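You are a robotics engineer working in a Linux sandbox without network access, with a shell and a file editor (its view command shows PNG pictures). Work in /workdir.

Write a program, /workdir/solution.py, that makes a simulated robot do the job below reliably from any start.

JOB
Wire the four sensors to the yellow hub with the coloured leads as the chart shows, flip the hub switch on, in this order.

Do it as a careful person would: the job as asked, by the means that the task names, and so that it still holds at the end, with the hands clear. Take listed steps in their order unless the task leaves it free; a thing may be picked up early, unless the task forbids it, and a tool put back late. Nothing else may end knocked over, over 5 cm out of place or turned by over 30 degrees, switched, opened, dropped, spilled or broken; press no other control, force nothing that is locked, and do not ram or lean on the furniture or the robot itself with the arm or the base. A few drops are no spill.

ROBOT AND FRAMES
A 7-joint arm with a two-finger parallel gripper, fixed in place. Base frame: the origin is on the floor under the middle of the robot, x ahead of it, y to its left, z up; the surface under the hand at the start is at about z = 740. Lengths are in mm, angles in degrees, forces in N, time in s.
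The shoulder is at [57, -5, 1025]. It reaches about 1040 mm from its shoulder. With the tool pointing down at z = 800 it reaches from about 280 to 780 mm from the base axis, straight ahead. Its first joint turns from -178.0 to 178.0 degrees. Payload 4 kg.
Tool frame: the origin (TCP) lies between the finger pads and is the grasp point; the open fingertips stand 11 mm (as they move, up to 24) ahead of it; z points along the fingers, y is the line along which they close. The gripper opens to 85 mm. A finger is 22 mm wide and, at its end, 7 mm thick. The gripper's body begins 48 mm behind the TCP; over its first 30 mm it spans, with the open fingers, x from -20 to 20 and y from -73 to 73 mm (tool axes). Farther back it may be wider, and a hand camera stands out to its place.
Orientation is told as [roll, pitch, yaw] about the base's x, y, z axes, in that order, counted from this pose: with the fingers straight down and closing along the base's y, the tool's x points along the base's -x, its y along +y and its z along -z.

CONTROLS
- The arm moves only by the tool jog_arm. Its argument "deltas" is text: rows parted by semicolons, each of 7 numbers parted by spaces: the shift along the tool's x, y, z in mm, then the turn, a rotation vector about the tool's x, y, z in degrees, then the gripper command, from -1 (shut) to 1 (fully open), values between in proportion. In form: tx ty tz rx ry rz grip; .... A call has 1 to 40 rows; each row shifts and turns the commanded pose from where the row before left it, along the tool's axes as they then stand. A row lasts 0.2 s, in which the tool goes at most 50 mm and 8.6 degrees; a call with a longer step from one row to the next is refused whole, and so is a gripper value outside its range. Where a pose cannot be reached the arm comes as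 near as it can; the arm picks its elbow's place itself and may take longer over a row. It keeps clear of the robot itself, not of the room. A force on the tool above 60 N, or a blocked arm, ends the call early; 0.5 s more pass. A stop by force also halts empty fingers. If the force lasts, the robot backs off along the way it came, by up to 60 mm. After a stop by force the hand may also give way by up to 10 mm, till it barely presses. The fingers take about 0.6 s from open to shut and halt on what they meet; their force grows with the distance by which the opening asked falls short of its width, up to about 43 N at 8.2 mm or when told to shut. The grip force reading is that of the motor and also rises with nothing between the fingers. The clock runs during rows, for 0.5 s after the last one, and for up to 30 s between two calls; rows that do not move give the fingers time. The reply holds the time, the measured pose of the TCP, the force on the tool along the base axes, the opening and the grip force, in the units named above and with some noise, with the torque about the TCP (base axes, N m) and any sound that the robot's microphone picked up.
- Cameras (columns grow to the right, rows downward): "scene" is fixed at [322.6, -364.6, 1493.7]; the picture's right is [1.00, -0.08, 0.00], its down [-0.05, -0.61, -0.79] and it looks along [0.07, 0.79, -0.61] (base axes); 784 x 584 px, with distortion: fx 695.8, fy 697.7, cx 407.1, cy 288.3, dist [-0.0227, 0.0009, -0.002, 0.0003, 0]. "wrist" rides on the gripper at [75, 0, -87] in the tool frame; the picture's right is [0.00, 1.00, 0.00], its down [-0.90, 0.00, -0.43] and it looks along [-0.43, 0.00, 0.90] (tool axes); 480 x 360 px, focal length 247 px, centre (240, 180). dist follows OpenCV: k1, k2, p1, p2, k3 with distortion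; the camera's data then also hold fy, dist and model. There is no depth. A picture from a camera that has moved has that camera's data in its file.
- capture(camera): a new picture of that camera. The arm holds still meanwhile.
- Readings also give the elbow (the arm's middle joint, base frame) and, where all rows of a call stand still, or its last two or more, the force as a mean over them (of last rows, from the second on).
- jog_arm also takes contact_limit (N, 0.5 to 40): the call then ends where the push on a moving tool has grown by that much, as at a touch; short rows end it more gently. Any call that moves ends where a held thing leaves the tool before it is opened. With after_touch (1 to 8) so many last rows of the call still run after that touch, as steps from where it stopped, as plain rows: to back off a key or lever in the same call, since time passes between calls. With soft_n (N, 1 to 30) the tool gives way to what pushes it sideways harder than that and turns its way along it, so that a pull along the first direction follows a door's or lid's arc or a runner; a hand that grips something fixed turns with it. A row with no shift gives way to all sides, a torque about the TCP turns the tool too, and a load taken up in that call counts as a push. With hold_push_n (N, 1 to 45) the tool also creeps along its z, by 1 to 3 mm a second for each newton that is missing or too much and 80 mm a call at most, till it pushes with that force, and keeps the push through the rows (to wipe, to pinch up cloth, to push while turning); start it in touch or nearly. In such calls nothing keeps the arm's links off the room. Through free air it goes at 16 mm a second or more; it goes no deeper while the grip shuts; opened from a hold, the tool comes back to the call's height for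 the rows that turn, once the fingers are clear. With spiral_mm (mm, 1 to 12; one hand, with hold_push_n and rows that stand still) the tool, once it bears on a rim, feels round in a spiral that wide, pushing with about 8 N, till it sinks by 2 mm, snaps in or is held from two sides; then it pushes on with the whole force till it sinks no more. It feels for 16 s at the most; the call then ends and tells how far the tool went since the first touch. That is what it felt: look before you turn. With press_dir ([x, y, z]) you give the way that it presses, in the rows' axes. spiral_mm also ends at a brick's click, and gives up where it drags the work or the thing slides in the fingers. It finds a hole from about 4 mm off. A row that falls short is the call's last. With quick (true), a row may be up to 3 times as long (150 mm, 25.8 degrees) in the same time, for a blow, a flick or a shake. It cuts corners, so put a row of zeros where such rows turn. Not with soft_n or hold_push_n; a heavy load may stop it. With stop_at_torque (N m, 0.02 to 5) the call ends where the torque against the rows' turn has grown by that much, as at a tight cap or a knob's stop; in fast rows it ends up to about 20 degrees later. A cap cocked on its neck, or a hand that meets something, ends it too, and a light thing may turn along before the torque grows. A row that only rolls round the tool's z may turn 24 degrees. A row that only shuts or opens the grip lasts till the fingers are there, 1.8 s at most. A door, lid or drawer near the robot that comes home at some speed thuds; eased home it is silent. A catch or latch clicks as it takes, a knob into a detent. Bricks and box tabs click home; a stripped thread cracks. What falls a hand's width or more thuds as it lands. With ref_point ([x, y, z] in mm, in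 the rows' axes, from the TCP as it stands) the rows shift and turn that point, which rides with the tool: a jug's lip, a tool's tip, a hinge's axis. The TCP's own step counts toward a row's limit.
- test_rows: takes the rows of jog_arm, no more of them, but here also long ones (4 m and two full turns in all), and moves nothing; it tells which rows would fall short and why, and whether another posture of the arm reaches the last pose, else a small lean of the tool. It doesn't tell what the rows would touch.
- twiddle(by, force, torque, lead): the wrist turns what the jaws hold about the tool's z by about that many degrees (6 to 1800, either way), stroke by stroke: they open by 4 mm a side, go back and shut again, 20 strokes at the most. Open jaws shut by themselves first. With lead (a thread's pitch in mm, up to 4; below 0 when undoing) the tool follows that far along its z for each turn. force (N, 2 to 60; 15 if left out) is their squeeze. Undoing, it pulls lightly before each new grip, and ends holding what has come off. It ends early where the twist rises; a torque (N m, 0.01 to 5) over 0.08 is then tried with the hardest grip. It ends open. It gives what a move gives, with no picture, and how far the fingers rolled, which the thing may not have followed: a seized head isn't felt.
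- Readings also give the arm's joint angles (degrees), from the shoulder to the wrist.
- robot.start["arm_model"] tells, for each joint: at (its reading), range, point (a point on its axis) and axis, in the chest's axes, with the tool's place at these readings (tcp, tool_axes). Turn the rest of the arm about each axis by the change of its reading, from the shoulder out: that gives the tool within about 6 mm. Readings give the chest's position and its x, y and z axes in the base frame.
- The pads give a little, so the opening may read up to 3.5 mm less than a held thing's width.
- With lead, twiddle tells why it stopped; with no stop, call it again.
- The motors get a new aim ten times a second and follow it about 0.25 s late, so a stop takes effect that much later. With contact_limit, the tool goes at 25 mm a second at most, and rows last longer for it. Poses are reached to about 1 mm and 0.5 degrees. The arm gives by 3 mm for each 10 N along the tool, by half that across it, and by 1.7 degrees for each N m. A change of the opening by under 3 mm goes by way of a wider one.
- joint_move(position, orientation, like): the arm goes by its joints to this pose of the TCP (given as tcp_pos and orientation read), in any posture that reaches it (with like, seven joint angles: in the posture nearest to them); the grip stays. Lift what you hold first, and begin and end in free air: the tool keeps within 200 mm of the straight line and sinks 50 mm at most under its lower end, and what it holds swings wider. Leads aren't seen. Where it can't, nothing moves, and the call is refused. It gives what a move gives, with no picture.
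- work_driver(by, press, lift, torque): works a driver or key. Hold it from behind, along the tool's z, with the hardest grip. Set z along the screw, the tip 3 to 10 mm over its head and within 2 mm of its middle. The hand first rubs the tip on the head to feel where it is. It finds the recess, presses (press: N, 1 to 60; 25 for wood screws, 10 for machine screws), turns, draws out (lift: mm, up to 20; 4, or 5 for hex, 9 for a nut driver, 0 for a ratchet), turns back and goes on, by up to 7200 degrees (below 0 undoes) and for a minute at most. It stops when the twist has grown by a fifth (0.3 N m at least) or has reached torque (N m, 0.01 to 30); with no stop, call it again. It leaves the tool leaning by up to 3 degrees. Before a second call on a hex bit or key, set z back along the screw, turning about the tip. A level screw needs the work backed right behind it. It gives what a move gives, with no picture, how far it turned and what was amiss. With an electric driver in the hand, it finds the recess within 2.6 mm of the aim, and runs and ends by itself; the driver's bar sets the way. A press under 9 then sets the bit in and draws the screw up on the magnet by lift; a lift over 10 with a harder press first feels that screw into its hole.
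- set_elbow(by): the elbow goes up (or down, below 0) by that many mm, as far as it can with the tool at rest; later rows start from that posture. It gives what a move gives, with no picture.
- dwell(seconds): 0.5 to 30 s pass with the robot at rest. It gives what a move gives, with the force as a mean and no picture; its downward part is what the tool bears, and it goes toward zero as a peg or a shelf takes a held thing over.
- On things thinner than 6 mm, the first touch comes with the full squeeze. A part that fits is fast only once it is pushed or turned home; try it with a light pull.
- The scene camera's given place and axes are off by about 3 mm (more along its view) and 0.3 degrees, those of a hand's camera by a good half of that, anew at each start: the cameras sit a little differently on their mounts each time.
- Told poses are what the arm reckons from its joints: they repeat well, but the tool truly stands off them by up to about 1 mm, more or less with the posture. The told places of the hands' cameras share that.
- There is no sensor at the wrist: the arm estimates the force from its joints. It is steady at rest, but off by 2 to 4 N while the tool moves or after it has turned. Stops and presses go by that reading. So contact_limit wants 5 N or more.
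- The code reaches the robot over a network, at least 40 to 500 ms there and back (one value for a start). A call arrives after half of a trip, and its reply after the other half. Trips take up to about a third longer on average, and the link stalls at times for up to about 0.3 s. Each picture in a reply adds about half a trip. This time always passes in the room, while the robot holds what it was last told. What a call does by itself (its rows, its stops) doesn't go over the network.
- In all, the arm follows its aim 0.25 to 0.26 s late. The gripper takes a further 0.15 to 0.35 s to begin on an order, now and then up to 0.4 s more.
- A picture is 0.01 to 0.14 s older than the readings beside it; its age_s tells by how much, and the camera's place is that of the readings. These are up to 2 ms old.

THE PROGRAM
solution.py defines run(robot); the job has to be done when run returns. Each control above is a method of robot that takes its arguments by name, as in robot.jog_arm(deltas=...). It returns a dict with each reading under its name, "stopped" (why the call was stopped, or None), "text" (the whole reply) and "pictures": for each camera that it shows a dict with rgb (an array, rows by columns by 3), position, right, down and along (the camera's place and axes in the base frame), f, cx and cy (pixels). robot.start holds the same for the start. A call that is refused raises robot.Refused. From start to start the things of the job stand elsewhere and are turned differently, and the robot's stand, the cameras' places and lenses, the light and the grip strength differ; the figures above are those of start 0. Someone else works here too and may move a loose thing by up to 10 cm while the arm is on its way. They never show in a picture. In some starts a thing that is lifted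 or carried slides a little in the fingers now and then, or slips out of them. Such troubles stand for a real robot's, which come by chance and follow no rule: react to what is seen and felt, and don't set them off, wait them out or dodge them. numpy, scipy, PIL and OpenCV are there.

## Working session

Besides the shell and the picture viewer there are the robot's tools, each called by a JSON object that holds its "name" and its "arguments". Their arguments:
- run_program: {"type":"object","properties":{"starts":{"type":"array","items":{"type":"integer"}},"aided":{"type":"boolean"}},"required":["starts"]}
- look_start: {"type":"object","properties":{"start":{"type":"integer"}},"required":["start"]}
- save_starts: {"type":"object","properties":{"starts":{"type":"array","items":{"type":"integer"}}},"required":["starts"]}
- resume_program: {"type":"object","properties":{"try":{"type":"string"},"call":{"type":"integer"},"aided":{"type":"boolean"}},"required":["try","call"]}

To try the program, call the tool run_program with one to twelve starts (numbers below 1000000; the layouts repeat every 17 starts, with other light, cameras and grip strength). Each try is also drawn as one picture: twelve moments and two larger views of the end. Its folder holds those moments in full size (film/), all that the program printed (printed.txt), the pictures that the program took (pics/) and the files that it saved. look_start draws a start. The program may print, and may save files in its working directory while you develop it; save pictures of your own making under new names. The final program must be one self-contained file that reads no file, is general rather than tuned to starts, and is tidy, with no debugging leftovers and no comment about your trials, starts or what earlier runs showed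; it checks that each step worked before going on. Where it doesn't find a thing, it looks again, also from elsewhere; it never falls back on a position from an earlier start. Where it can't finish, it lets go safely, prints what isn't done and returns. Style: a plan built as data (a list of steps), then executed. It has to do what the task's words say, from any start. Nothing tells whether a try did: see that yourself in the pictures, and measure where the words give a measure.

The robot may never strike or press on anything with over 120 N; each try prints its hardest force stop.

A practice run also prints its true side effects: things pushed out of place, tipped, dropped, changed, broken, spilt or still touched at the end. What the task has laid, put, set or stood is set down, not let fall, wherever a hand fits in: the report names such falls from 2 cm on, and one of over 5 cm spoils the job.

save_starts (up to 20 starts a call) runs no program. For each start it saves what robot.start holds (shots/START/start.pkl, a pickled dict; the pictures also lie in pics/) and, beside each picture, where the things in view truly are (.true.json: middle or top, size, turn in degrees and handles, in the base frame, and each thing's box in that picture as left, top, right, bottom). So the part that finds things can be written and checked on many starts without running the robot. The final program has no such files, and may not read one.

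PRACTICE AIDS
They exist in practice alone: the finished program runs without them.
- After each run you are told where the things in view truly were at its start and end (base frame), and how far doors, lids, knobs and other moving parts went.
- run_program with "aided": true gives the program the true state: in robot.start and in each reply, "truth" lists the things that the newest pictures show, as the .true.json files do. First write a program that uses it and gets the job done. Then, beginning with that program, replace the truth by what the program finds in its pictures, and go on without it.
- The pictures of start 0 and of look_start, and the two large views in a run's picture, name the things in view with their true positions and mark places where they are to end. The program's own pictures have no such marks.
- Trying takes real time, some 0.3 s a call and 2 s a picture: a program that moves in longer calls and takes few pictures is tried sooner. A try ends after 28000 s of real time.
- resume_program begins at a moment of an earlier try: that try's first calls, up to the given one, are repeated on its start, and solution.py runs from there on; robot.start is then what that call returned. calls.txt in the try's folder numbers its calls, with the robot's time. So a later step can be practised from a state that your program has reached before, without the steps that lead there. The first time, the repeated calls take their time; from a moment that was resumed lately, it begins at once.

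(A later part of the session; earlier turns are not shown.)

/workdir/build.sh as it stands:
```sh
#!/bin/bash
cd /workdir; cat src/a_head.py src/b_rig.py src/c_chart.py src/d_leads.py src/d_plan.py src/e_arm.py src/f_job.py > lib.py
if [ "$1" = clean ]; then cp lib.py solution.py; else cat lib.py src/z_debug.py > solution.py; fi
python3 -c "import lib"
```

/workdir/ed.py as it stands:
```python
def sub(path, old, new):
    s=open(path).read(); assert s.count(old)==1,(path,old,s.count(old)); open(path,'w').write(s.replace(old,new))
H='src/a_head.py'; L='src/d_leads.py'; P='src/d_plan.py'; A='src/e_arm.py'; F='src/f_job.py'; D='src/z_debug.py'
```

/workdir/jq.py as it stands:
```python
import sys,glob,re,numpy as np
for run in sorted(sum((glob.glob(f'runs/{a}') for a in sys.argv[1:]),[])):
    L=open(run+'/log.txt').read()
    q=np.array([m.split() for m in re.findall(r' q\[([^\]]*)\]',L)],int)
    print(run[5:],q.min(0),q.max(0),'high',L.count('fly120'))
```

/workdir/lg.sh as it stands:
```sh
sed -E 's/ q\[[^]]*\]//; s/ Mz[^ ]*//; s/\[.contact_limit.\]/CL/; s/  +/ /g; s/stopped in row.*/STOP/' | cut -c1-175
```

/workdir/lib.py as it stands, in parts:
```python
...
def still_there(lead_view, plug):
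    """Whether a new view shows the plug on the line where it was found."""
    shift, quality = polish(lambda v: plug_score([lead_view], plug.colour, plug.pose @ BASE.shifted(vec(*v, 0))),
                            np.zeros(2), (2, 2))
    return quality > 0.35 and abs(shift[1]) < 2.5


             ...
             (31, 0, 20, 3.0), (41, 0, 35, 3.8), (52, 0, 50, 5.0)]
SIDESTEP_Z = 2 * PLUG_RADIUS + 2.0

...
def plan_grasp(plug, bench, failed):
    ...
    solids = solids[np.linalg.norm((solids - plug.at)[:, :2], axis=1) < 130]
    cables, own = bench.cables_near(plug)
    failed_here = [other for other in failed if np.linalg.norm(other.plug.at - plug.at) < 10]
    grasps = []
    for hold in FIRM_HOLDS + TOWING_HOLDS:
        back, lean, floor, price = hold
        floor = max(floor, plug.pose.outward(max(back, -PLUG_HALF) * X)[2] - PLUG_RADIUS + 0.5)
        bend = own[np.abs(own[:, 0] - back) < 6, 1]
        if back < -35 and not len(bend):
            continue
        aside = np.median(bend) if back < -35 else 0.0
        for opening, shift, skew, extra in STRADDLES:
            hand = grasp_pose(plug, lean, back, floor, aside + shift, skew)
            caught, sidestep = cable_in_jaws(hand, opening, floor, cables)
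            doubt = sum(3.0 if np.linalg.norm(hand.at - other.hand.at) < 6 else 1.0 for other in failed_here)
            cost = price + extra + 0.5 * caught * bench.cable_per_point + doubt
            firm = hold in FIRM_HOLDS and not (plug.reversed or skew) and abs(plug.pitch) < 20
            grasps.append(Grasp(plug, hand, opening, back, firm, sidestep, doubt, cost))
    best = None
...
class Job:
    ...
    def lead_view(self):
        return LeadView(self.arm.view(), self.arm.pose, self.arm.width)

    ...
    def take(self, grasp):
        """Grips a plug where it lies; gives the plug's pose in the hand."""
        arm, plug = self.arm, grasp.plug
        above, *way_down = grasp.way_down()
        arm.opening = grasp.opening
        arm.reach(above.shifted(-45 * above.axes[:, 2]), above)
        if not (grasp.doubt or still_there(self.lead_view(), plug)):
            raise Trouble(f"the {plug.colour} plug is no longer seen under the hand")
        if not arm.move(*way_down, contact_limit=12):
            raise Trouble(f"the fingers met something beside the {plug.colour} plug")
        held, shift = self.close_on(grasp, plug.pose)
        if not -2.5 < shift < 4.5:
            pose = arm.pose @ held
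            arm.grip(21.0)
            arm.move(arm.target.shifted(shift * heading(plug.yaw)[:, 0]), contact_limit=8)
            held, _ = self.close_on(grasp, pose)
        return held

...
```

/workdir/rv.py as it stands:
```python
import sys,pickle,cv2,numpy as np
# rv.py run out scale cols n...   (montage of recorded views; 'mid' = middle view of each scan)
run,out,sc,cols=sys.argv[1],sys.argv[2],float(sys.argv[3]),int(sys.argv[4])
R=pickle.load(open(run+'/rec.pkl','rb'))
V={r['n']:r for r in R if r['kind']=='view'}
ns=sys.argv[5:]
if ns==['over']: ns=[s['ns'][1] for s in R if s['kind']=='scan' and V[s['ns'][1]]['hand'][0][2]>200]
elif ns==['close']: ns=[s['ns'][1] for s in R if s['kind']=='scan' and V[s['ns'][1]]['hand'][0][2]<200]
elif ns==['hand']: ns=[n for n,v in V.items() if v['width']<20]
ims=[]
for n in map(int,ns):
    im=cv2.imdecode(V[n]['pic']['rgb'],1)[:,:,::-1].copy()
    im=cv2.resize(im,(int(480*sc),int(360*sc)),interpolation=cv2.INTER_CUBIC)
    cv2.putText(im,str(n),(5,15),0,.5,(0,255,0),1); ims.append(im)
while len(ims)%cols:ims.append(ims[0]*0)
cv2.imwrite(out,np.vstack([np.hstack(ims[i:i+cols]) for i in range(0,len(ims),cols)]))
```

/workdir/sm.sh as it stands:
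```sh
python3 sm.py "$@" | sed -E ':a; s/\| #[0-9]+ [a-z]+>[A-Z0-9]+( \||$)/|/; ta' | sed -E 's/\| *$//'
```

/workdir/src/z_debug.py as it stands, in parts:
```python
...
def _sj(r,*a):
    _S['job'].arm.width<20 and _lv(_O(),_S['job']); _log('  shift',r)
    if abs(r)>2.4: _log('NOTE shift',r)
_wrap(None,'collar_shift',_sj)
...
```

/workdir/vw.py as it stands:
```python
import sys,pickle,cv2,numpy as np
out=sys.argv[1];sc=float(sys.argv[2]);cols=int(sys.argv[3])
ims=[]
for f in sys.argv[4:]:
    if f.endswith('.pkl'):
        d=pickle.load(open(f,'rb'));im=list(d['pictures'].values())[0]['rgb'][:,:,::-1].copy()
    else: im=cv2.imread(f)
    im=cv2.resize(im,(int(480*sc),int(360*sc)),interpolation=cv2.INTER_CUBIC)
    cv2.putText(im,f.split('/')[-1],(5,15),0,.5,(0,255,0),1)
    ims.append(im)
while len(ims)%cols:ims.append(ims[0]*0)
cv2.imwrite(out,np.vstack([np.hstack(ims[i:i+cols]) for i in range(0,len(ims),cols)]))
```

{"name": "resume_program", "arguments": {"try": "025_start262144", "call": 378, "aided": true}}

```text
start 262144: the program ran to its end; ended at 652 s after 37 calls; force stops 0; side effects: none; picture: runs/027_start262144/film.png
truly, at the start (base frame, mm): yellow lead middle [192.0, 512.0, 743.0]; yellow plug middle [234.0, 629.0, 747.0], turned -40.0 degrees; yellow plug middle [295.0, 605.0, 747.0], turned -35.0 degrees; black lead middle [365.0, 224.0, 743.0]; black plug middle [393.0, 352.0, 747.0], turned -24.0 degrees; black plug middle [441.0, 329.0, 747.0], turned -30.0 degrees; orange lead middle [394.0, 253.0, 745.0]; orange plug middle [513.0, 307.0, 747.0], turned -79.0 degrees; orange plug middle [525.0, 254.0, 747.0], turned -76.0 degrees; blue lead middle [206.0, 483.0, 745.0]; blue plug middle [329.0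, 530.0, 747.0], turned -79.0 degrees; blue plug middle [336.0, 477.0, 747.0], turned -78.0 degrees; hub switch middle [489.0, 489.0, 831.0], turned to 0.0 degrees (shut 0.0, open 90.0)
truly, at the end (base frame, mm): yellow lead middle [285.0, 465.0, 760.0]; yellow plug middle [293.0, 625.0, 785.0], turned -45.0 degrees; yellow plug middle [444.0, 473.0, 785.0], turned -45.0 degrees; black lead middle [418.0, 337.0, 761.0]; black plug middle [416.0, 501.0, 785.0], turned -44.0 degrees; black plug middle [586.0, 331.0, 785.0], turned -45.0 degrees; orange lead middle [489.0, 252.0, 761.0]; orange plug middle [529.0, 388.0, 785.0], turned -45.0 degrees; orange plug middle [625.0, 293.0, 785.0], turned -45.0 degrees; blue lead middle [328.0, 427.0, 762.0]; blue plug middle [331.0, 586.0, 785.0], turned -45.0 degrees; blue plug middle [501.0, 416.0, 784.0], turned -45.0 degrees; hub switch middle [489.0, 489.0, 831.0], turned to 90.0 degrees (shut 0.0, open 90.0); wiring chart middle [638.0, 625.0, 873.0], turned -48.0 degrees
truly, parts that move: hub switch turns from 0 (shut) to 90 (open) degrees: 0 at the start, 0 to 90 on the way, 90 at the end
check the wiring: the plug in 5 stood out by 8 mm and was pushed in again
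Done: the sensors are wired as the chart shows and the hub is switched on.
```

```bash
cd /workdir && cat runs/027_start262144/log.txt | ./lg.sh | tr '\n' ';' | cut -c1-1500
```

```text
LOOK; shift -1.0; shift -1.0; shift -7.5;NOTE shift -7.5; shift -1.5; shift -2.0; shift -1.5; shift -2.5;NOTE shift -2.5; shift -1.5; jog#11 t614.0 [-54.7 -60.2 62.4] r[ 0.1 0.1 -0.1] F[ 1.7 -1.1 -1.2] w28.5 CL ; jog#12 t615.4 [-54.8 -60.1 62.4] r[ 0.1 0.1 -0.1] F[ 1.3 -1.1 -1.2] w14.4 [] ; jog#13 t619.4 [-49. -60.1 63.3] r[ 0.1 1.2 -0.1] F[-1.1 0.1 -0.1] w14.4 CL STOP; jog#14 t620.4 [-49. -60.1 63.3] r[ 0.1 1.2 -0.1] F[-1.1 -0.1 -0.3] w14.4 [] ; jog#15 t621.9 [-49. -60.1 63.3] r[ 0.1 1.2 -0.1] F[-0.6 -0.4 -0.5] w24.7 [] ;LOOK; shift -1.5; shift -1.5; shift -2.0; shift -1.5; shift -1.5; shift -1.5; shift -2.0; shift -1.5;POSTURE from [ 16.4 34.5 -61. 77.4 -150.1 -85.1 -30.4]; posture True [ 16.5 34.6 -60.9 77.3 -150. -85.1 -30.4]; jog#30 t640.2 [ 0.3 0.4 113.1] r[ 0.1 -0.2 45. ] F[ 0.4 -0.2 0.6] w44.8 CL ; jog#31 t641.8 [ 0.3 0.6 113.4] r[ 0. -0.2 45. ] F[ 0.8 -0.5 1. ] w12.2 [] ; jog#32 t645.0 [ 0.5 -0.6 113.3] r[ -0.1 -0.1 -45.1] F[-7. -4.9 -0.3] w12.2 [] click ; jog#33 t646.5 [ 0.9 0.5 113.2] r[ -0.1 -0.1 -45.1] F[-4.7 -1.3 -1.6] w43.7 [] ;
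```

```bash
cd /workdir && python3 - <<'E'
from ed import *
sub(F,"if not (grasp.doubt or still_there(self.lead_view(), plug)):","if not (grasp.doubt or grasp.back < CABLE_FROM or still_there(self.lead_view(), plug)):")
sub(P,"if back < -35 and not len(bend)","if back < CABLE_FROM and not len(bend)")
sub(P,"if back < -35 else","if back < CABLE_FROM else")
sub(P,"SIDESTEP_Z = 2","CABLE_FROM = -35  # holds behind this place are on the bare cable\nSIDESTEP_Z = 2")
sub(D,"if abs(r)>2.4","if abs(r)>2.6")
E
./build.sh; rm -rf src_v6; cp -r src src_v6
```

```text
(no output)
```

{"name": "run_program", "arguments": {"starts": [75,76,77,78,79,80,81,82,83,84,86,89], "aided": true}}

```text
start 75: the program ran to its end; ended at 618 s after 365 calls; force stops 0; side effects: none; picture: runs/028_start75/film.png
truly, at the start (base frame, mm): yellow lead middle [232.0, 426.0, 743.0]; yellow plug middle [292.0, 543.0, 747.0], turned -39.0 degrees; yellow plug middle [334.0, 509.0, 747.0], turned -39.0 degrees; black lead middle [392.0, 243.0, 744.0]; black plug middle [476.0, 336.0, 747.0], turned -50.0 degrees; black plug middle [514.0, 300.0, 747.0], turned -54.0 degrees; orange lead middle [370.0, 104.0, 743.0]; orange plug middle [473.0, 181.0, 747.0], turned -61.0 degrees; orange plug middle [498.0, 137.0, 747.0], turned -67.0 degrees; blue lead middle [273.0, 233.0, 743.0]; blue plug middle [316.0, 356.0, 747.0], turned -31.0 degrees; blue plug middle [362.0, 328.0, 747.0], turned -32.0 degrees; hub switch middle [489.0, 419.0, 831.0], turned to 0.0 degrees (shut 0.0, open 90.0)
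truly, at the end (base frame, mm): yellow lead middle [285.0, 394.0, 762.0]; yellow plug middle [293.0, 554.0, 785.0], turned -45.0 degrees; yellow plug middle [444.0, 402.0, 785.0], turned -45.0 degrees; black lead middle [418.0, 266.0, 764.0]; black plug middle [416.0, 430.0, 785.0], turned -45.0 degrees; black plug middle [586.0, 261.0, 786.0], turned -45.0 degrees; orange lead middle [486.0, 185.0, 760.0]; orange plug middle [529.0, 318.0, 785.0], turned -46.0 degrees; orange plug middle [625.0, 222.0, 785.0], turned -45.0 degrees; blue lead middle [333.0, 351.0, 761.0]; blue plug middle [331.0, 515.0, 785.0], turned -45.0 degrees; blue plug middle [501.0, 346.0, 785.0], turned -46.0 degrees; hub switch middle [489.0, 419.0, 831.0], turned to 89.9 degrees (shut 0.0, open 90.0); wiring chart middle [604.0, 607.0, 873.0], turned -46.0 degrees
truly, parts that move: hub switch turns from 0 (shut) to 90 (open) degrees: 0 at the start, 0 to 89.9 on the way, 89.9 at the end
The chart shows yellow: LOW to 3, blue: MID to 5, black: HIGH to 2, orange: TOP to 6
seat plug 8 of 8: the fingers closed to 0.0 mm, not on the black plug alone
Done: the sensors are wired as the chart shows and the hub is switched on.

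start 76: the program ran to its end; ended at 524 s after 316 calls; force stops 0; side effects: none; picture: runs/028_start76/film.png
truly, at the start (base frame, mm): yellow lead middle [167.0, 503.0, 743.0]; yellow plug middle [267.0, 588.0, 747.0], turned -62.0 degrees; yellow plug middle [293.0, 540.0, 747.0], turned -62.0 degrees; black lead middle [354.0, 211.0, 743.0]; black plug middle [421.0, 323.0, 747.0], turned -43.0 degrees; black plug middle [460.0, 287.0, 747.0], turned -43.0 degrees; orange lead middle [475.0, 117.0, 743.0]; orange plug middle [493.0, 246.0, 747.0], turned -20.0 degrees; orange plug middle [544.0, 228.0, 747.0], turned -20.0 degrees; blue lead middle [210.0, 380.0, 743.0]; blue plug middle [324.0, 444.0, 747.0], turned -72.0 degrees; blue plug middle [340.0, 393.0, 747.0], turned -72.0 degrees; hub switch middle [489.0, 419.0, 831.0], turned to 0.0 degrees (shut 0.0, open 90.0)
truly, at the end (base frame, mm): yellow lead middle [286.0, 393.0, 761.0]; yellow plug middle [292.0, 554.0, 785.0], turned -45.0 degrees; yellow plug middle [444.0, 402.0, 785.0], turned -45.0 degrees; black lead middle [418.0, 265.0, 762.0]; black plug middle [416.0, 430.0, 785.0], turned -45.0 degrees; black plug middle [586.0, 261.0, 785.0], turned -45.0 degrees; orange lead middle [493.0, 178.0, 761.0]; orange plug middle [529.0, 317.0, 785.0], turned -45.0 degrees; orange plug middle [625.0, 222.0, 785.0], turned -45.0 degrees; blue lead middle [336.0, 348.0, 762.0]; blue plug middle [331.0, 515.0, 786.0], turned -45.0 degrees; blue plug middle [501.0, 346.0, 785.0], turned -45.0 degrees; hub switch middle [489.0, 419.0, 831.0], turned to 90.0 degrees (shut 0.0, open 90.0); wiring chart middle [626.0, 583.0, 873.0], turned -44.0 degrees
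truly, parts that move: hub switch turns from 0 (shut) to 90 (open) degrees: 0 at the start, 0 to 90 on the way, 90 at the end
The chart shows yellow: LOW to 3, blue: MID to 5, black: HIGH to 2, orange: TOP to 6
Done: the sensors are wired as the chart shows and the hub is switched on.

start 77: the program ran to its end; ended at 492 s after 290 calls; force stops 0; side effects: none; picture: runs/028_start77/film.png
truly, at the start (base frame, mm): yellow lead middle [155.0, 450.0, 743.0]; yellow plug middle [246.0, 543.0, 747.0], turned -56.0 degrees; yellow plug middle [277.0, 499.0, 747.0], turned -57.0 degrees; black lead middle [420.0, 347.0, 743.0]; black plug middle [466.0, 469.0, 747.0], turned -32.0 degrees; black plug middle [511.0, 440.0, 747.0], turned -32.0 degrees; orange lead middle [459.0, 204.0, 743.0]; orange plug middle [523.0, 318.0, 747.0], turned -41.0 degrees; orange plug middle [564.0, 282.0, 747.0], turned -41.0 degrees; blue lead middle [273.0, 475.0, 743.0]; blue plug middle [373.0, 559.0, 747.0], turned -62.0 degrees; blue plug middle [399.0, 511.0, 747.0], turned -62.0 degrees; hub switch middle [525.0, 525.0, 831.0], turned to 0.0 degrees (shut 0.0, open 90.0)
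truly, at the end (base frame, mm): yellow lead middle [318.0, 502.0, 762.0]; yellow plug middle [328.0, 660.0, 785.0], turned -45.0 degrees; yellow plug middle [480.0, 508.0, 785.0], turned -45.0 degrees; black lead middle [455.0, 370.0, 762.0]; black plug middle [452.0, 536.0, 785.0], turned -45.0 degrees; black plug middle [621.0, 367.0, 785.0], turned -45.0 degrees; orange lead middle [517.0, 296.0, 761.0]; orange plug middle [565.0, 423.0, 785.0], turned -45.0 degrees; orange plug middle [660.0, 328.0, 785.0], turned -45.0 degrees; blue lead middle [371.0, 454.0, 761.0]; blue plug middle [367.0, 621.0, 785.0], turned -45.0 degrees; blue plug middle [536.0, 452.0, 785.0], turned -45.0 degrees; hub switch middle [525.0, 525.0, 831.0], turned to 90.0 degrees (shut 0.0, open 90.0); wiring chart middle [665.0, 665.0, 873.0], turned -44.0 degrees
truly, parts that move: hub switch turns from 0 (shut) to 90 (open) degrees: 0 at the start, 0 to 90 on the way, 90 at the end
The chart shows yellow: LOW to 3, blue: MID to 5, black: HIGH to 2, orange: TOP to 6
Done: the sensors are wired as the chart shows and the hub is switched on.

start 78: the program ran to its end; ended at 592 s after 289 calls; force stops 0; side effects: none; picture: runs/028_start78/film.png
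truly, at the start (base frame, mm): yellow lead middle [350.0, 170.0, 744.0]; yellow plug middle [481.0, 208.0, 747.0], turned -82.0 degrees; yellow plug middle [472.0, 161.0, 747.0], turned -85.0 degrees; black lead middle [363.0, -109.0, 743.0]; black plug middle [482.0, -55.0, 747.0], turned -77.0 degrees; black plug middle [493.0, -108.0, 747.0], turned -77.0 degrees; orange lead middle [371.0, -224.0, 743.0]; orange plug middle [498.0, -193.0, 747.0], turned -88.0 degrees; orange plug middle [500.0, -247.0, 747.0], turned -88.0 degrees; blue lead middle [391.0, 79.0, 743.0]; blue plug middle [517.0, 41.0, 747.0], turned -117.0 degrees; blue plug middle [491.0, -6.0, 747.0], turned -119.0 degrees; hub switch middle [592.0, 0.0, 831.0], turned to 0.0 degrees (shut 0.0, open 90.0)
truly, at the end (base frame, mm): yellow lead middle [431.0, 120.0, 762.0]; yellow plug middle [549.0, 235.0, 786.0], turned -90.0 degrees; yellow plug middle [549.0, 20.0, 785.0], turned -90.0 degrees; black lead middle [434.0, -57.0, 760.0]; black plug middle [549.0, 60.0, 785.0], turned -89.0 degrees; black plug middle [549.0, -180.0, 785.0], turned -91.0 degrees; orange lead middle [424.0, -171.0, 761.0]; orange plug middle [549.0, -100.0, 784.0], turned -90.0 degrees; orange plug middle [549.0, -235.0, 785.0], turned -90.0 degrees; blue lead middle [433.0, 63.0, 763.0]; blue plug middle [549.0, 180.0, 785.0], turned -90.0 degrees; blue plug middle [549.0, -60.0, 785.0], turned -90.0 degrees; hub switch middle [592.0, 0.0, 831.0], turned to 90.0 degrees (shut 0.0, open 90.0); wiring chart middle [792.0, 16.0, 873.0], turned -87.0 degrees
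truly, parts that move: hub switch turns from 0 (shut) to 90 (open) degrees: 0 at the start, 0 to 90 on the way, 90 at the end
The chart shows yellow: LOW to 3, blue: MID to 5, black: HIGH to 2, orange: TOP to 6
Done: the sensors are wired as the chart shows and the hub is switched on.

start 79: the program ran to its end; ended at 468 s after 311 calls; force stops 0; side effects: none; picture: runs/028_start79/film.png
truly, at the start (base frame, mm): yellow lead middle [243.0, 539.0, 743.0]; yellow plug middle [332.0, 636.0, 747.0], turned -54.0 degrees; yellow plug middle [363.0, 592.0, 747.0], turned -54.0 degrees; black lead middle [432.0, 269.0, 743.0]; black plug middle [491.0, 386.0, 747.0], turned -39.0 degrees; black plug middle [533.0, 352.0, 747.0], turned -39.0 degrees; orange lead middle [622.0, 207.0, 743.0]; orange plug middle [643.0, 336.0, 747.0], turned -21.0 degrees; orange plug middle [694.0, 317.0, 747.0], turned -21.0 degrees; blue lead middle [350.0, 374.0, 743.0]; blue plug middle [409.0, 491.0, 747.0], turned -39.0 degrees; blue plug middle [451.0, 457.0, 747.0], turned -39.0 degrees; hub switch middle [525.0, 525.0, 831.0], turned to 0.0 degrees (shut 0.0, open 90.0)
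truly, at the end (base frame, mm): yellow lead middle [319.0, 502.0, 761.0]; yellow plug middle [328.0, 660.0, 785.0], turned -45.0 degrees; yellow plug middle [480.0, 508.0, 785.0], turned -45.0 degrees; black lead middle [454.0, 372.0, 763.0]; black plug middle [452.0, 536.0, 785.0], turned -45.0 degrees; black plug middle [621.0, 367.0, 786.0], turned -45.0 degrees; orange lead middle [522.0, 290.0, 762.0]; orange plug middle [565.0, 423.0, 785.0], turned -45.0 degrees; orange plug middle [660.0, 328.0, 785.0], turned -45.0 degrees; blue lead middle [371.0, 454.0, 761.0]; blue plug middle [367.0, 621.0, 785.0], turned -45.0 degrees; blue plug middle [536.0, 452.0, 785.0], turned -45.0 degrees; hub switch middle [525.0, 525.0, 831.0], turned to 90.0 degrees (shut 0.0, open 90.0); wiring chart middle [673.0, 656.0, 873.0], turned -45.0 degrees
truly, parts that move: hub switch turns from 0 (shut) to 90 (open) degrees: 0 at the start, 0 to 90 on the way, 90 at the end
The chart shows yellow: LOW to 3, blue: MID to 5, black: HIGH to 2, orange: TOP to 6
Done: the sensors are wired as the chart shows and the hub is switched on.

start 80: the program ran to its end; ended at 508 s after 295 calls; force stops 0; side effects: none; picture: runs/028_start80/film.png
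truly, at the start (base frame, mm): yellow lead middle [101.0, 446.0, 743.0]; yellow plug middle [223.0, 493.0, 747.0], turned -81.0 degrees; yellow plug middle [232.0, 439.0, 747.0], turned -81.0 degrees; black lead middle [355.0, 269.0, 743.0]; black plug middle [424.0, 380.0, 747.0], turned -44.0 degrees; black plug middle [463.0, 342.0, 747.0], turned -44.0 degrees; orange lead middle [384.0, 164.0, 743.0]; orange plug middle [473.0, 259.0, 747.0], turned -55.0 degrees; orange plug middle [504.0, 215.0, 747.0], turned -55.0 degrees; blue lead middle [292.0, 364.0, 743.0]; blue plug middle [340.0, 486.0, 747.0], turned -33.0 degrees; blue plug middle [385.0, 456.0, 747.0], turned -33.0 degrees; hub switch middle [489.0, 489.0, 831.0], turned to 0.0 degrees (shut 0.0, open 90.0)
truly, at the end (base frame, mm): yellow lead middle [283.0, 466.0, 762.0]; yellow plug middle [293.0, 625.0, 785.0], turned -45.0 degrees; yellow plug middle [444.0, 473.0, 785.0], turned -45.0 degrees; black lead middle [409.0, 351.0, 762.0]; black plug middle [416.0, 501.0, 785.0], turned -45.0 degrees; black plug middle [586.0, 331.0, 785.0], turned -45.0 degrees; orange lead middle [482.0, 260.0, 762.0]; orange plug middle [529.0, 388.0, 785.0], turned -46.0 degrees; orange plug middle [625.0, 293.0, 785.0], turned -45.0 degrees; blue lead middle [356.0, 407.0, 763.0]; blue plug middle [331.0, 586.0, 785.0], turned -45.0 degrees; blue plug middle [501.0, 416.0, 785.0], turned -45.0 degrees; hub switch middle [489.0, 489.0, 831.0], turned to 90.0 degrees (shut 0.0, open 90.0); wiring chart middle [667.0, 582.0, 873.0], turned -46.0 degrees
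truly, parts that move: hub switch turns from 0 (shut) to 90 (open) degrees: 0 at the start, 0 to 90 on the way, 90 at the end
The chart shows yellow: LOW to 3, blue: MID to 5, black: HIGH to 2, orange: TOP to 6
Done: the sensors are wired as the chart shows and the hub is switched on.

start 81: the program ran to its end; ended at 470 s after 288 calls; force stops 0; side effects: none; picture: runs/028_start81/film.png
truly, at the start (base frame, mm): yellow lead middle [209.0, 326.0, 743.0]; yellow plug middle [239.0, 454.0, 747.0], turned -25.0 degrees; yellow plug middle [288.0, 431.0, 747.0], turned -25.0 degrees; black lead middle [415.0, 126.0, 744.0]; black plug middle [422.0, 257.0, 747.0], turned -15.0 degrees; black plug middle [474.0, 243.0, 747.0], turned -15.0 degrees; orange lead middle [516.0, 25.0, 743.0]; orange plug middle [551.0, 151.0, 747.0], turned -27.0 degrees; orange plug middle [599.0, 127.0, 747.0], turned -27.0 degrees; blue lead middle [386.0, 218.0, 743.0]; blue plug middle [419.0, 345.0, 747.0], turned -26.0 degrees; blue plug middle [467.0, 321.0, 747.0], turned -26.0 degrees; hub switch middle [525.0, 383.0, 831.0], turned to 0.0 degrees (shut 0.0, open 90.0)
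truly, at the end (base frame, mm): yellow lead middle [319.0, 359.0, 763.0]; yellow plug middle [328.0, 519.0, 785.0], turned -45.0 degrees; yellow plug middle [480.0, 367.0, 785.0], turned -45.0 degrees; black lead middle [456.0, 227.0, 764.0]; black plug middle [452.0, 395.0, 786.0], turned -44.0 degrees; black plug middle [621.0, 225.0, 785.0], turned -45.0 degrees; orange lead middle [526.0, 144.0, 761.0]; orange plug middle [565.0, 282.0, 785.0], turned -45.0 degrees; orange plug middle [660.0, 186.0, 785.0], turned -45.0 degrees; blue lead middle [374.0, 310.0, 760.0]; blue plug middle [367.0, 480.0, 785.0], turned -44.0 degrees; blue plug middle [536.0, 310.0, 785.0], turned -45.0 degrees; hub switch middle [525.0, 383.0, 831.0], turned to 89.9 degrees (shut 0.0, open 90.0); wiring chart middle [706.0, 491.0, 873.0], turned -47.0 degrees
truly, parts that move: hub switch turns from 0 (shut) to 90 (open) degrees: 0 at the start, 0 to 89.9 on the way, 89.9 at the end
The chart shows yellow: LOW to 3, blue: MID to 5, black: HIGH to 2, orange: TOP to 6
Done: the sensors are wired as the chart shows and the hub is switched on.

start 82: the program ran to its end; ended at 589 s after 336 calls; force stops 0; side effects: none; picture: runs/028_start82/film.png
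truly, at the start (base frame, mm): yellow lead middle [158.0, 466.0, 743.0]; yellow plug middle [261.0, 546.0, 747.0], turned -64.0 degrees; yellow plug middle [285.0, 497.0, 747.0], turned -64.0 degrees; black lead middle [313.0, 282.0, 743.0]; black plug middle [408.0, 372.0, 747.0], turned -58.0 degrees; black plug middle [436.0, 326.0, 747.0], turned -58.0 degrees; orange lead middle [397.0, 151.0, 743.0]; orange plug middle [450.0, 271.0, 747.0], turned -36.0 degrees; orange plug middle [494.0, 239.0, 747.0], turned -36.0 degrees; blue lead middle [356.0, 344.0, 748.0]; blue plug middle [371.0, 473.0, 747.0], turned -17.0 degrees; blue plug middle [422.0, 457.0, 747.0], turned -17.0 degrees; hub switch middle [489.0, 489.0, 831.0], turned to 0.0 degrees (shut 0.0, open 90.0)
truly, at the end (base frame, mm): yellow lead middle [283.0, 467.0, 761.0]; yellow plug middle [293.0, 625.0, 785.0], turned -45.0 degrees; yellow plug middle [444.0, 473.0, 785.0], turned -45.0 degrees; black lead middle [420.0, 335.0, 762.0]; black plug middle [416.0, 501.0, 785.0], turned -45.0 degrees; black plug middle [586.0, 331.0, 785.0], turned -45.0 degrees; orange lead middle [487.0, 254.0, 762.0]; orange plug middle [529.0, 388.0, 785.0], turned -45.0 degrees; orange plug middle [625.0, 292.0, 785.0], turned -45.0 degrees; blue lead middle [335.0, 419.0, 766.0]; blue plug middle [332.0, 586.0, 785.0], turned -44.0 degrees; blue plug middle [501.0, 416.0, 785.0], turned -46.0 degrees; hub switch middle [489.0, 489.0, 831.0], turned to 90.0 degrees (shut 0.0, open 90.0); wiring chart middle [656.0, 618.0, 873.0], turned -48.0 degrees
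truly, parts that move: hub switch turns from 0 (shut) to 90 (open) degrees: 0 at the start, 0 to 90 on the way, 90 at the end
The chart shows yellow: LOW to 3, blue: MID to 5, black: HIGH to 2, orange: TOP to 6
seat plug 5 of 8: the black plug is not where it was seen
seat plug 5 of 8: the black plug is not where it was seen
Done: the sensors are wired as the chart shows and the hub is switched on.

start 83: the program ran to its end; ended at 607 s after 292 calls; force stops 0; side effects: none; picture: runs/028_start83/film.png
truly, at the start (base frame, mm): yellow lead middle [215.0, 366.0, 744.0]; yellow plug middle [304.0, 464.0, 747.0], turned -54.0 degrees; yellow plug middle [331.0, 422.0, 747.0], turned -49.0 degrees; black lead middle [381.0, 247.0, 743.0]; black plug middle [490.0, 318.0, 747.0], turned -69.0 degrees; black plug middle [510.0, 267.0, 747.0], turned -69.0 degrees; orange lead middle [549.0, 162.0, 743.0]; orange plug middle [649.0, 247.0, 747.0], turned -62.0 degrees; orange plug middle [674.0, 199.0, 747.0], turned -62.0 degrees; blue lead middle [274.0, 410.0, 743.0]; blue plug middle [397.0, 452.0, 747.0], turned -82.0 degrees; blue plug middle [405.0, 398.0, 747.0], turned -82.0 degrees; hub switch middle [560.0, 419.0, 831.0], turned to 0.0 degrees (shut 0.0, open 90.0)
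truly, at the end (base frame, mm): yellow lead middle [353.0, 396.0, 762.0]; yellow plug middle [363.0, 554.0, 785.0], turned -45.0 degrees; yellow plug middle [515.0, 402.0, 785.0], turned -45.0 degrees; black lead middle [490.0, 264.0, 762.0]; black plug middle [487.0, 430.0, 785.0], turned -45.0 degrees; black plug middle [657.0, 261.0, 785.0], turned -45.0 degrees; orange lead middle [554.0, 188.0, 761.0]; orange plug middle [600.0, 317.0, 785.0], turned -45.0 degrees; orange plug middle [695.0, 222.0, 785.0], turned -45.0 degrees; blue lead middle [406.0, 348.0, 761.0]; blue plug middle [402.0, 515.0, 785.0], turned -45.0 degrees; blue plug middle [572.0, 346.0, 785.0], turned -45.0 degrees; hub switch middle [560.0, 419.0, 831.0], turned to 89.8 degrees (shut 0.0, open 90.0); wiring chart middle [744.0, 528.0, 873.0], turned -50.0 degrees
truly, parts that move: hub switch turns from 0 (shut) to 90 (open) degrees: 0 at the start, 0 to 89.9 on the way, 89.8 at the end
The chart shows yellow: LOW to 3, blue: MID to 5, black: HIGH to 2, orange: TOP to 6
Done: the sensors are wired as the chart shows and the hub is switched on.

start 84: the program ran to its end; ended at 608 s after 351 calls; force stops 0; side effects: none; picture: runs/028_start84/film.png
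truly, at the start (base frame, mm): yellow lead middle [196.0, 366.0, 744.0]; yellow plug middle [227.0, 493.0, 747.0], turned -25.0 degrees; yellow plug middle [276.0, 470.0, 747.0], turned -26.0 degrees; black lead middle [356.0, 322.0, 743.0]; black plug middle [469.0, 387.0, 747.0], turned -72.0 degrees; black plug middle [486.0, 336.0, 747.0], turned -72.0 degrees; orange lead middle [504.0, 180.0, 743.0]; orange plug middle [565.0, 296.0, 747.0], turned -40.0 degrees; orange plug middle [607.0, 261.0, 747.0], turned -40.0 degrees; blue lead middle [251.0, 391.0, 743.0]; blue plug middle [351.0, 476.0, 747.0], turned -62.0 degrees; blue plug middle [376.0, 428.0, 747.0], turned -62.0 degrees; hub switch middle [489.0, 489.0, 831.0], turned to 0.0 degrees (shut 0.0, open 90.0)
truly, at the end (base frame, mm): yellow lead middle [286.0, 465.0, 761.0]; yellow plug middle [293.0, 625.0, 785.0], turned -45.0 degrees; yellow plug middle [445.0, 473.0, 785.0], turned -45.0 degrees; black lead middle [429.0, 381.0, 781.0]; black plug middle [416.0, 501.0, 786.0], turned -44.0 degrees; black plug middle [586.0, 332.0, 785.0], turned -46.0 degrees; orange lead middle [487.0, 254.0, 761.0]; orange plug middle [529.0, 388.0, 785.0], turned -45.0 degrees; orange plug middle [625.0, 292.0, 785.0], turned -45.0 degrees; blue lead middle [343.0, 414.0, 765.0]; blue plug middle [331.0, 586.0, 785.0], turned -47.0 degrees; blue plug middle [501.0, 416.0, 785.0], turned -45.0 degrees; hub switch middle [489.0, 489.0, 831.0], turned to 90.0 degrees (shut 0.0, open 90.0); wiring chart middle [659.0, 617.0, 873.0], turned -47.0 degrees
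truly, parts that move: hub switch turns from 0 (shut) to 90 (open) degrees: 0 at the start, 0 to 90 on the way, 90 at the end
The chart shows yellow: LOW to 3, blue: MID to 5, black: HIGH to 2, orange: TOP to 6
seat plug 8 of 8: the fingers closed to 0.0 mm, not on the blue plug alone
seat plug 8 of 8: the fingers closed to 0.0 mm, not on the blue plug alone
Done: the sensors are wired as the chart shows and the hub is switched on.

start 86: the program ran to its end; ended at 554 s after 328 calls; force stops 0; side effects: none; picture: runs/028_start86/film.png
truly, at the start (base frame, mm): yellow lead middle [131.0, 556.0, 743.0]; yellow plug middle [238.0, 632.0, 747.0], turned -66.0 degrees; yellow plug middle [260.0, 582.0, 747.0], turned -66.0 degrees; black lead middle [302.0, 220.0, 743.0]; black plug middle [353.0, 324.0, 747.0], turned -45.0 degrees; black plug middle [424.0, 302.0, 747.0], turned -50.0 degrees; orange lead middle [493.0, 93.0, 743.0]; orange plug middle [510.0, 222.0, 747.0], turned -19.0 degrees; orange plug middle [561.0, 205.0, 747.0], turned -19.0 degrees; blue lead middle [266.0, 351.0, 743.0]; blue plug middle [328.0, 460.0, 747.0], turned -38.0 degrees; blue plug middle [372.0, 434.0, 747.0], turned -44.0 degrees; hub switch middle [454.0, 454.0, 831.0], turned to 0.0 degrees (shut 0.0, open 90.0)
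truly, at the end (base frame, mm): yellow lead middle [250.0, 429.0, 762.0]; yellow plug middle [257.0, 589.0, 786.0], turned -45.0 degrees; yellow plug middle [409.0, 438.0, 785.0], turned -45.0 degrees; black lead middle [389.0, 295.0, 760.0]; black plug middle [381.0, 466.0, 785.0], turned -44.0 degrees; black plug middle [550.0, 296.0, 785.0], turned -46.0 degrees; orange lead middle [453.0, 218.0, 762.0]; orange plug middle [494.0, 353.0, 785.0], turned -45.0 degrees; orange plug middle [589.0, 257.0, 785.0], turned -45.0 degrees; blue lead middle [303.0, 381.0, 761.0]; blue plug middle [296.0, 551.0, 785.0], turned -45.0 degrees; blue plug middle [466.0, 381.0, 785.0], turned -45.0 degrees; hub switch middle [454.0, 454.0, 831.0], turned to 89.9 degrees (shut 0.0, open 90.0); wiring chart middle [578.0, 622.0, 873.0], turned -48.0 degrees
truly, parts that move: hub switch turns from 0 (shut) to 90 (open) degrees: 0 at the start, 0 to 89.9 on the way, 89.9 at the end
The chart shows yellow: LOW to 3, blue: MID to 5, black: HIGH to 2, orange: TOP to 6
Done: the sensors are wired as the chart shows and the hub is switched on.

start 89: the program ran to its end; ended at 534 s after 319 calls; force stops 0; side effects: none; picture: runs/028_start89/film.png
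truly, at the start (base frame, mm): yellow lead middle [192.0, 512.0, 743.0]; yellow plug middle [234.0, 629.0, 747.0], turned -40.0 degrees; yellow plug middle [295.0, 605.0, 747.0], turned -35.0 degrees; black lead middle [365.0, 224.0, 743.0]; black plug middle [393.0, 352.0, 747.0], turned -24.0 degrees; black plug middle [441.0, 329.0, 747.0], turned -30.0 degrees; orange lead middle [394.0, 253.0, 745.0]; orange plug middle [513.0, 307.0, 747.0], turned -79.0 degrees; orange plug middle [525.0, 254.0, 747.0], turned -76.0 degrees; blue lead middle [206.0, 483.0, 745.0]; blue plug middle [329.0, 530.0, 747.0], turned -79.0 degrees; blue plug middle [336.0, 477.0, 747.0], turned -78.0 degrees; hub switch middle [489.0, 489.0, 831.0], turned to 0.0 degrees (shut 0.0, open 90.0)
truly, at the end (base frame, mm): yellow lead middle [287.0, 463.0, 761.0]; yellow plug middle [292.0, 625.0, 785.0], turned -46.0 degrees; yellow plug middle [445.0, 473.0, 785.0], turned -45.0 degrees; black lead middle [418.0, 337.0, 761.0]; black plug middle [416.0, 501.0, 785.0], turned -45.0 degrees; black plug middle [586.0, 331.0, 785.0], turned -45.0 degrees; orange lead middle [485.0, 257.0, 761.0]; orange plug middle [529.0, 388.0, 785.0], turned -45.0 degrees; orange plug middle [625.0, 293.0, 785.0], turned -45.0 degrees; blue lead middle [352.0, 443.0, 774.0]; blue plug middle [331.0, 586.0, 785.0], turned 135.0 degrees; blue plug middle [501.0, 416.0, 785.0], turned 135.0 degrees; hub switch middle [489.0, 489.0, 831.0], turned to 90.0 degrees (shut 0.0, open 90.0); wiring chart middle [638.0, 625.0, 873.0], turned -48.0 degrees
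truly, parts that move: hub switch turns from 0 (shut) to 90 (open) degrees: 0 at the start, 0 to 90 on the way, 90 at the end
The chart shows yellow: LOW to 3, blue: MID to 5, black: HIGH to 2, orange: TOP to 6
Done: the sensors are wired as the chart shows and the hub is switched on.
```

```bash
cd /workdir && ./sm.sh '028*'; python3 jq.py '028*'
```

```text
028_start75 | #50 blu>P park | #238 bla>P b-44,c4.8 park | #288 bla>HIGH b-60,c6.1 !!the fingers closed to 0.0 mm, not on the black plug alone | #307 bla>HIGH b-60,c7.1 park | #328 bla>HIGH shift 18.0
028_start76 | #250 yel>LOW b-27,c4.9 park 
028_start77 | #217 yel>3 shift 4.5 shift 10.5 
    slides #232[-6.5  0.3 -0.9]t90
028_start78 
    slides #237[ 0.3 -0.3  0.2]t95
028_start79 | #249 ora>TOP b-5,c4.3 park 
028_start80 
028_start81 
    slides #206[0.1 0.1 0.9]t88
028_start82 | #106 ora>P park | #186 bla>2 !!the black plug is not where it was seen | #200 bla>2 !!the black plug is not where it was seen 
028_start83 | #221 yel>3 b-9,c2.4 | #249 blu>MID b-4,c2.8
    slides #151[ 0.1 -1.5 -1.1]t90
028_start84 | #192 ora>6 b-4,c1.8 | #248 blu>MID b-44,c6.4 !!the fingers closed to 0.0 mm, not on the blue plug alone | #270 blu>MID b-60,c9.6 !!the fingers closed to 0.0 mm, not on the blue plug alone | #291 blu>MID b-60,c8.2 park | #313 blu>MID b-9,c2.9 in[ 2.   0.4 -1.7]
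028_start86 | #216 blu>MID b-27,c3.9 park | #266 yel>LOW b-44,c6.0 park 
028_start89 | #196 bla>HIGH b-27,c4.5 park | #279 yel>LOW b-9,c2.2
028_start75 [ -16   32  -61   66 -153  -73  -89] [  47   63   12  126 -108    5   19] high 11
028_start76 [ -14   36  -62   66 -147  -76  -96] [ 52  63 -25 117 -78 -16  17] high 9
028_start77 [   2   48  -57   25 -143  -91  -76] [  60   76  -37   94 -114  -38   29] high 8
028_start78 [ -64   28  -59   83 -153  -67  -93] [  10   56  -21  123 -108  -22   13] high 8
028_start79 [   2   47  -60   23 -138  -92  -70] [  61   77  -33   96 -114  -37   29] high 9
028_start80 [  -3   43  -61   47 -152  -83  -92] [  55   69  -29  104 -111  -34   19] high 8
028_start81 [ -23   35  -66   59 -147  -76  -76] [  42   66  -34  114 -108  -26   22] high 8
028_start82 [  -1   44  -60   47 -144  -82  -76] [  56   69  -38  103 -114  -32   20] high 9
028_start83 [ -15   41  -63   45 -145  -84  -77] [  42   72  -36  104 -102  -28   27] high 8
028_start84 [ -13   43  -67   47 -144  -83  -84] [ 56  68 -30 116 -99 -17  19] high 9
028_start86 [  -4   34  -62   63 -146  -76  -88] [ 61  64   1 125 -99  10  12] high 10
028_start89 [  -2   41  -60   50 -152  -82  -92] [ 55  69 -23 116 -82 -14  19] high 9
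```

```bash
cd /workdir && (sed -n '/HANDLE#238/,/inserted/p' runs/028_start75/log.txt | grep -E "take|park|shift|view|w[0-4]\.[0-9]|inser"; echo; sed -n '/HANDLE#217/,/inserted/p' runs/028_start77/log.txt | grep -E "take|shift|view|inser"; echo;  sed -n '/HANDLE#248/,/HANDLE#313/p' runs/028_start84/log.txt | grep -B1 -E "take|w0\.0"| grep -v scan) | ./lg.sh
```

```text
 take bla[ -66.3 -101.2 7. ] y-29 p0 q0.88 open 28 back -44 side -12 cost 4.8 [-111.2 -76.4 27. ] lean 20 T[-43.4 59.9 44.9] y0 t90 T[ -66.6 -100.7 6.9] y-27 t90
 jog#248 t424.0 [-111.5 -76.1 26.8] r[ -0.2 -19.8 -29. ] F[ 0.8 -0.6 0.3] w2.7 [] 
 park at [-100. -180. 7.] -22
 jog#249 t425.3 [-111.4 -76.3 30. ] r[ -0.2 -19.8 -29. ] F[ 0. 0. -0.2] w2.7 CL 
 jog#250 t432.6 [-147.7 -159.9 65.7] r[ 0. -19.7 -22.8] F[ 0.5 0.1 -2.1] w2.7 CL 
 jog#251 t435.0 [-148.5 -159.6 26.5] r[ 0. -19.7 -22.8] F[-0.8 0.8 0.3] w2.7 CL 
 jog#252 t435.9 [-148.3 -159.8 26.8] r[ 0. -19.8 -22.8] F[-1.3 0.8 0.2] w2.7 [] 
 take ora[-143.1 -119.6 7. ] y40 p0 q0.92 open 28 back -4 side 0 cost 0.1 [-146.1 -122.2 25.5] lean -0 T[-143.6 -119.9 6.9] y40 t90 T[ -42.4 -235. 44.9] y0 t90
 view#273 in hand T[-143.6 -119.9 6.9] y40 t90 T[ -42.4 -235. 44.9] y0 t90
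 shift 0.0
 insert 6 held [-4. 0. 18.5]
 view#276 in hand T[ -68.7 -100. 46.9] y0 t90 T[ -42.4 -235. 44.9] y0 t90
 shift 0.0
 inserted True [ 0.6 -0.4 -0.5]

 take yel[-193.4 100.7 7. ] y-28 p0 q0.92 open 28 back -4 side 0 cost 1.4 [-196.9 102.6 28.8] lean -0 T[-42.9 234.1 44.9] y0 t90 T[-193.5 100.4 6.9] y-26 t89
 view#228 in hand T[-42.9 234.1 44.9] y0 t90 T[-189.3 97.6 6.9] y-28 t88
 shift 4.5
NOTE shift 4.5
 view#232 in hand T[-42.9 234.1 44.9] y0 t90 T[-179.4 93.4 7.9] y-27 t90
 shift 10.5
NOTE shift 10.5
 insert 3 held [-14.2 -0. 22. ]
 view#235 in hand T[-42.9 234.1 44.9] y0 t90 T[-66.9 20.6 46.9] y1 t90
 shift 0.5
 inserted True [ 1. -0.2 -1.5]

 take blu[-70.8 87.3 7. ] y42 p0 q0.92 open 21 back -44 side 33 cost 6.4 [-110.5 54.8 27. ] lean 20 T[-71.3 87.5 6.8] y41 t90 T[-43. -59.6 44.8] y0 t90
--
 jog#258 t443.7 [-110.7 55.2 29.1] r[ -0.1 -20.1 41.8] F[-5.2 -0.6 5.5] w20.6 [] 
 jog#259 t445.4 [-109.5 54.7 28.8] r[ -0.3 -20.1 41.9] F[-3.3 -1.8 3. ] w0.0 [] 
--
 take blu[-67.9 81. 7. ] y50 p0 q0.93 open 21 back -60 side 45 cost 9.6 [-113.9 31.8 27. ] lean 20 T[-68.5 81.8 6.8] y50 t90 T[-43. -59.6 44.8] y0 t90
--
 jog#280 t476.9 [-113.8 31.6 29.4] r[ -0.4 -20.1 50.1] F[-2.3 -1.8 6.4] w20.6 [] 
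 jog#281 t478.4 [-111.8 30.7 29.1] r[ -0.2 -20.2 49.9] F[-0.4 -2.3 4. ] w0.0 [] 
--
 take blu[-59.7 62.8 7. ] y41 p0 q0.81 open 21 back -60 side -36 cost 8.2 [-111.9 20.3 27. ] lean 20 T[-60. 63.4 6.8] y41 t90 T[-43. -59.6 44.8] y0 t90
```

```bash
cd /workdir && sed -n '/HANDLE#288/,/inserted/p' runs/028_start75/log.txt | grep -E "take|park|shift|view|w0\.[0-9]|inser" | ./lg.sh; python3 rv.py runs/028_start75 v/a.png 0.8 5 $(grep -oE "view#3[34][0-9]" runs/028_start75/log.txt | cut -c6- | head -3) ; python3 vw.py v/b.png 0.8 5 $(ls runs/028_start84/pics/*wrist.png | tail -5); python3 -c "
import cv2,numpy as np
a,b=cv2.imread('v/a.png'),cv2.imread('v/b.png'); cv2.imwrite('v/a.png',np.vstack([a,b]))"
```

```text
 take bla[ -58.5 -151. 10.3] y-32 p-12 q0.82 open 28 back -60 side -15 cost 6.1 [-110.1 -119.9 34.8] lean 8 T[-43.4 59.9 44.9] y0 t90 T[ -57.3 -150.9 8.9] y-33 t82
 jog#298 t510.0 [-109.9 -120.2 34.5] r[ -0.2 -7.8 -32.1] F[-2.5 0.7 3.2] w0.0 [] 
 take bla[ -58.7 -149.9 7. ] y-33 p0 q0.83 open 28 back -60 side -15 cost 7.1 [-116.5 -115.4 27. ] lean 20 T[-43.4 59.9 44.9] y0 t90 T[ -58.7 -149.5 6.9] y-32 t90
 park at [-100. -150. 7.] -24
 take bla[-104.5 -157.5 7. ] y-33 p0 q0.84 open 28 back -4 side 0 cost 0.2 [-107.8 -155.4 25.5] lean -0 T[-43.4 59.9 44.9] y0 t90 T[-104.7 -157.3 6.9] y-33 t90
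 view#339 in hand T[-43.4 59.9 44.9] y0 t90 T[-104. -156.6 6.9] y-32 t90
 shift 0.5
 insert HIGH held [-4.5 0. 18.9]
 view#342 in hand T[-43.4 59.9 44.9] y0 t90 T[ -67.9 -178.5 45.9] y0 t90
 shift 0.5
 inserted True [ 0.8 -0.3 -0.6]
```

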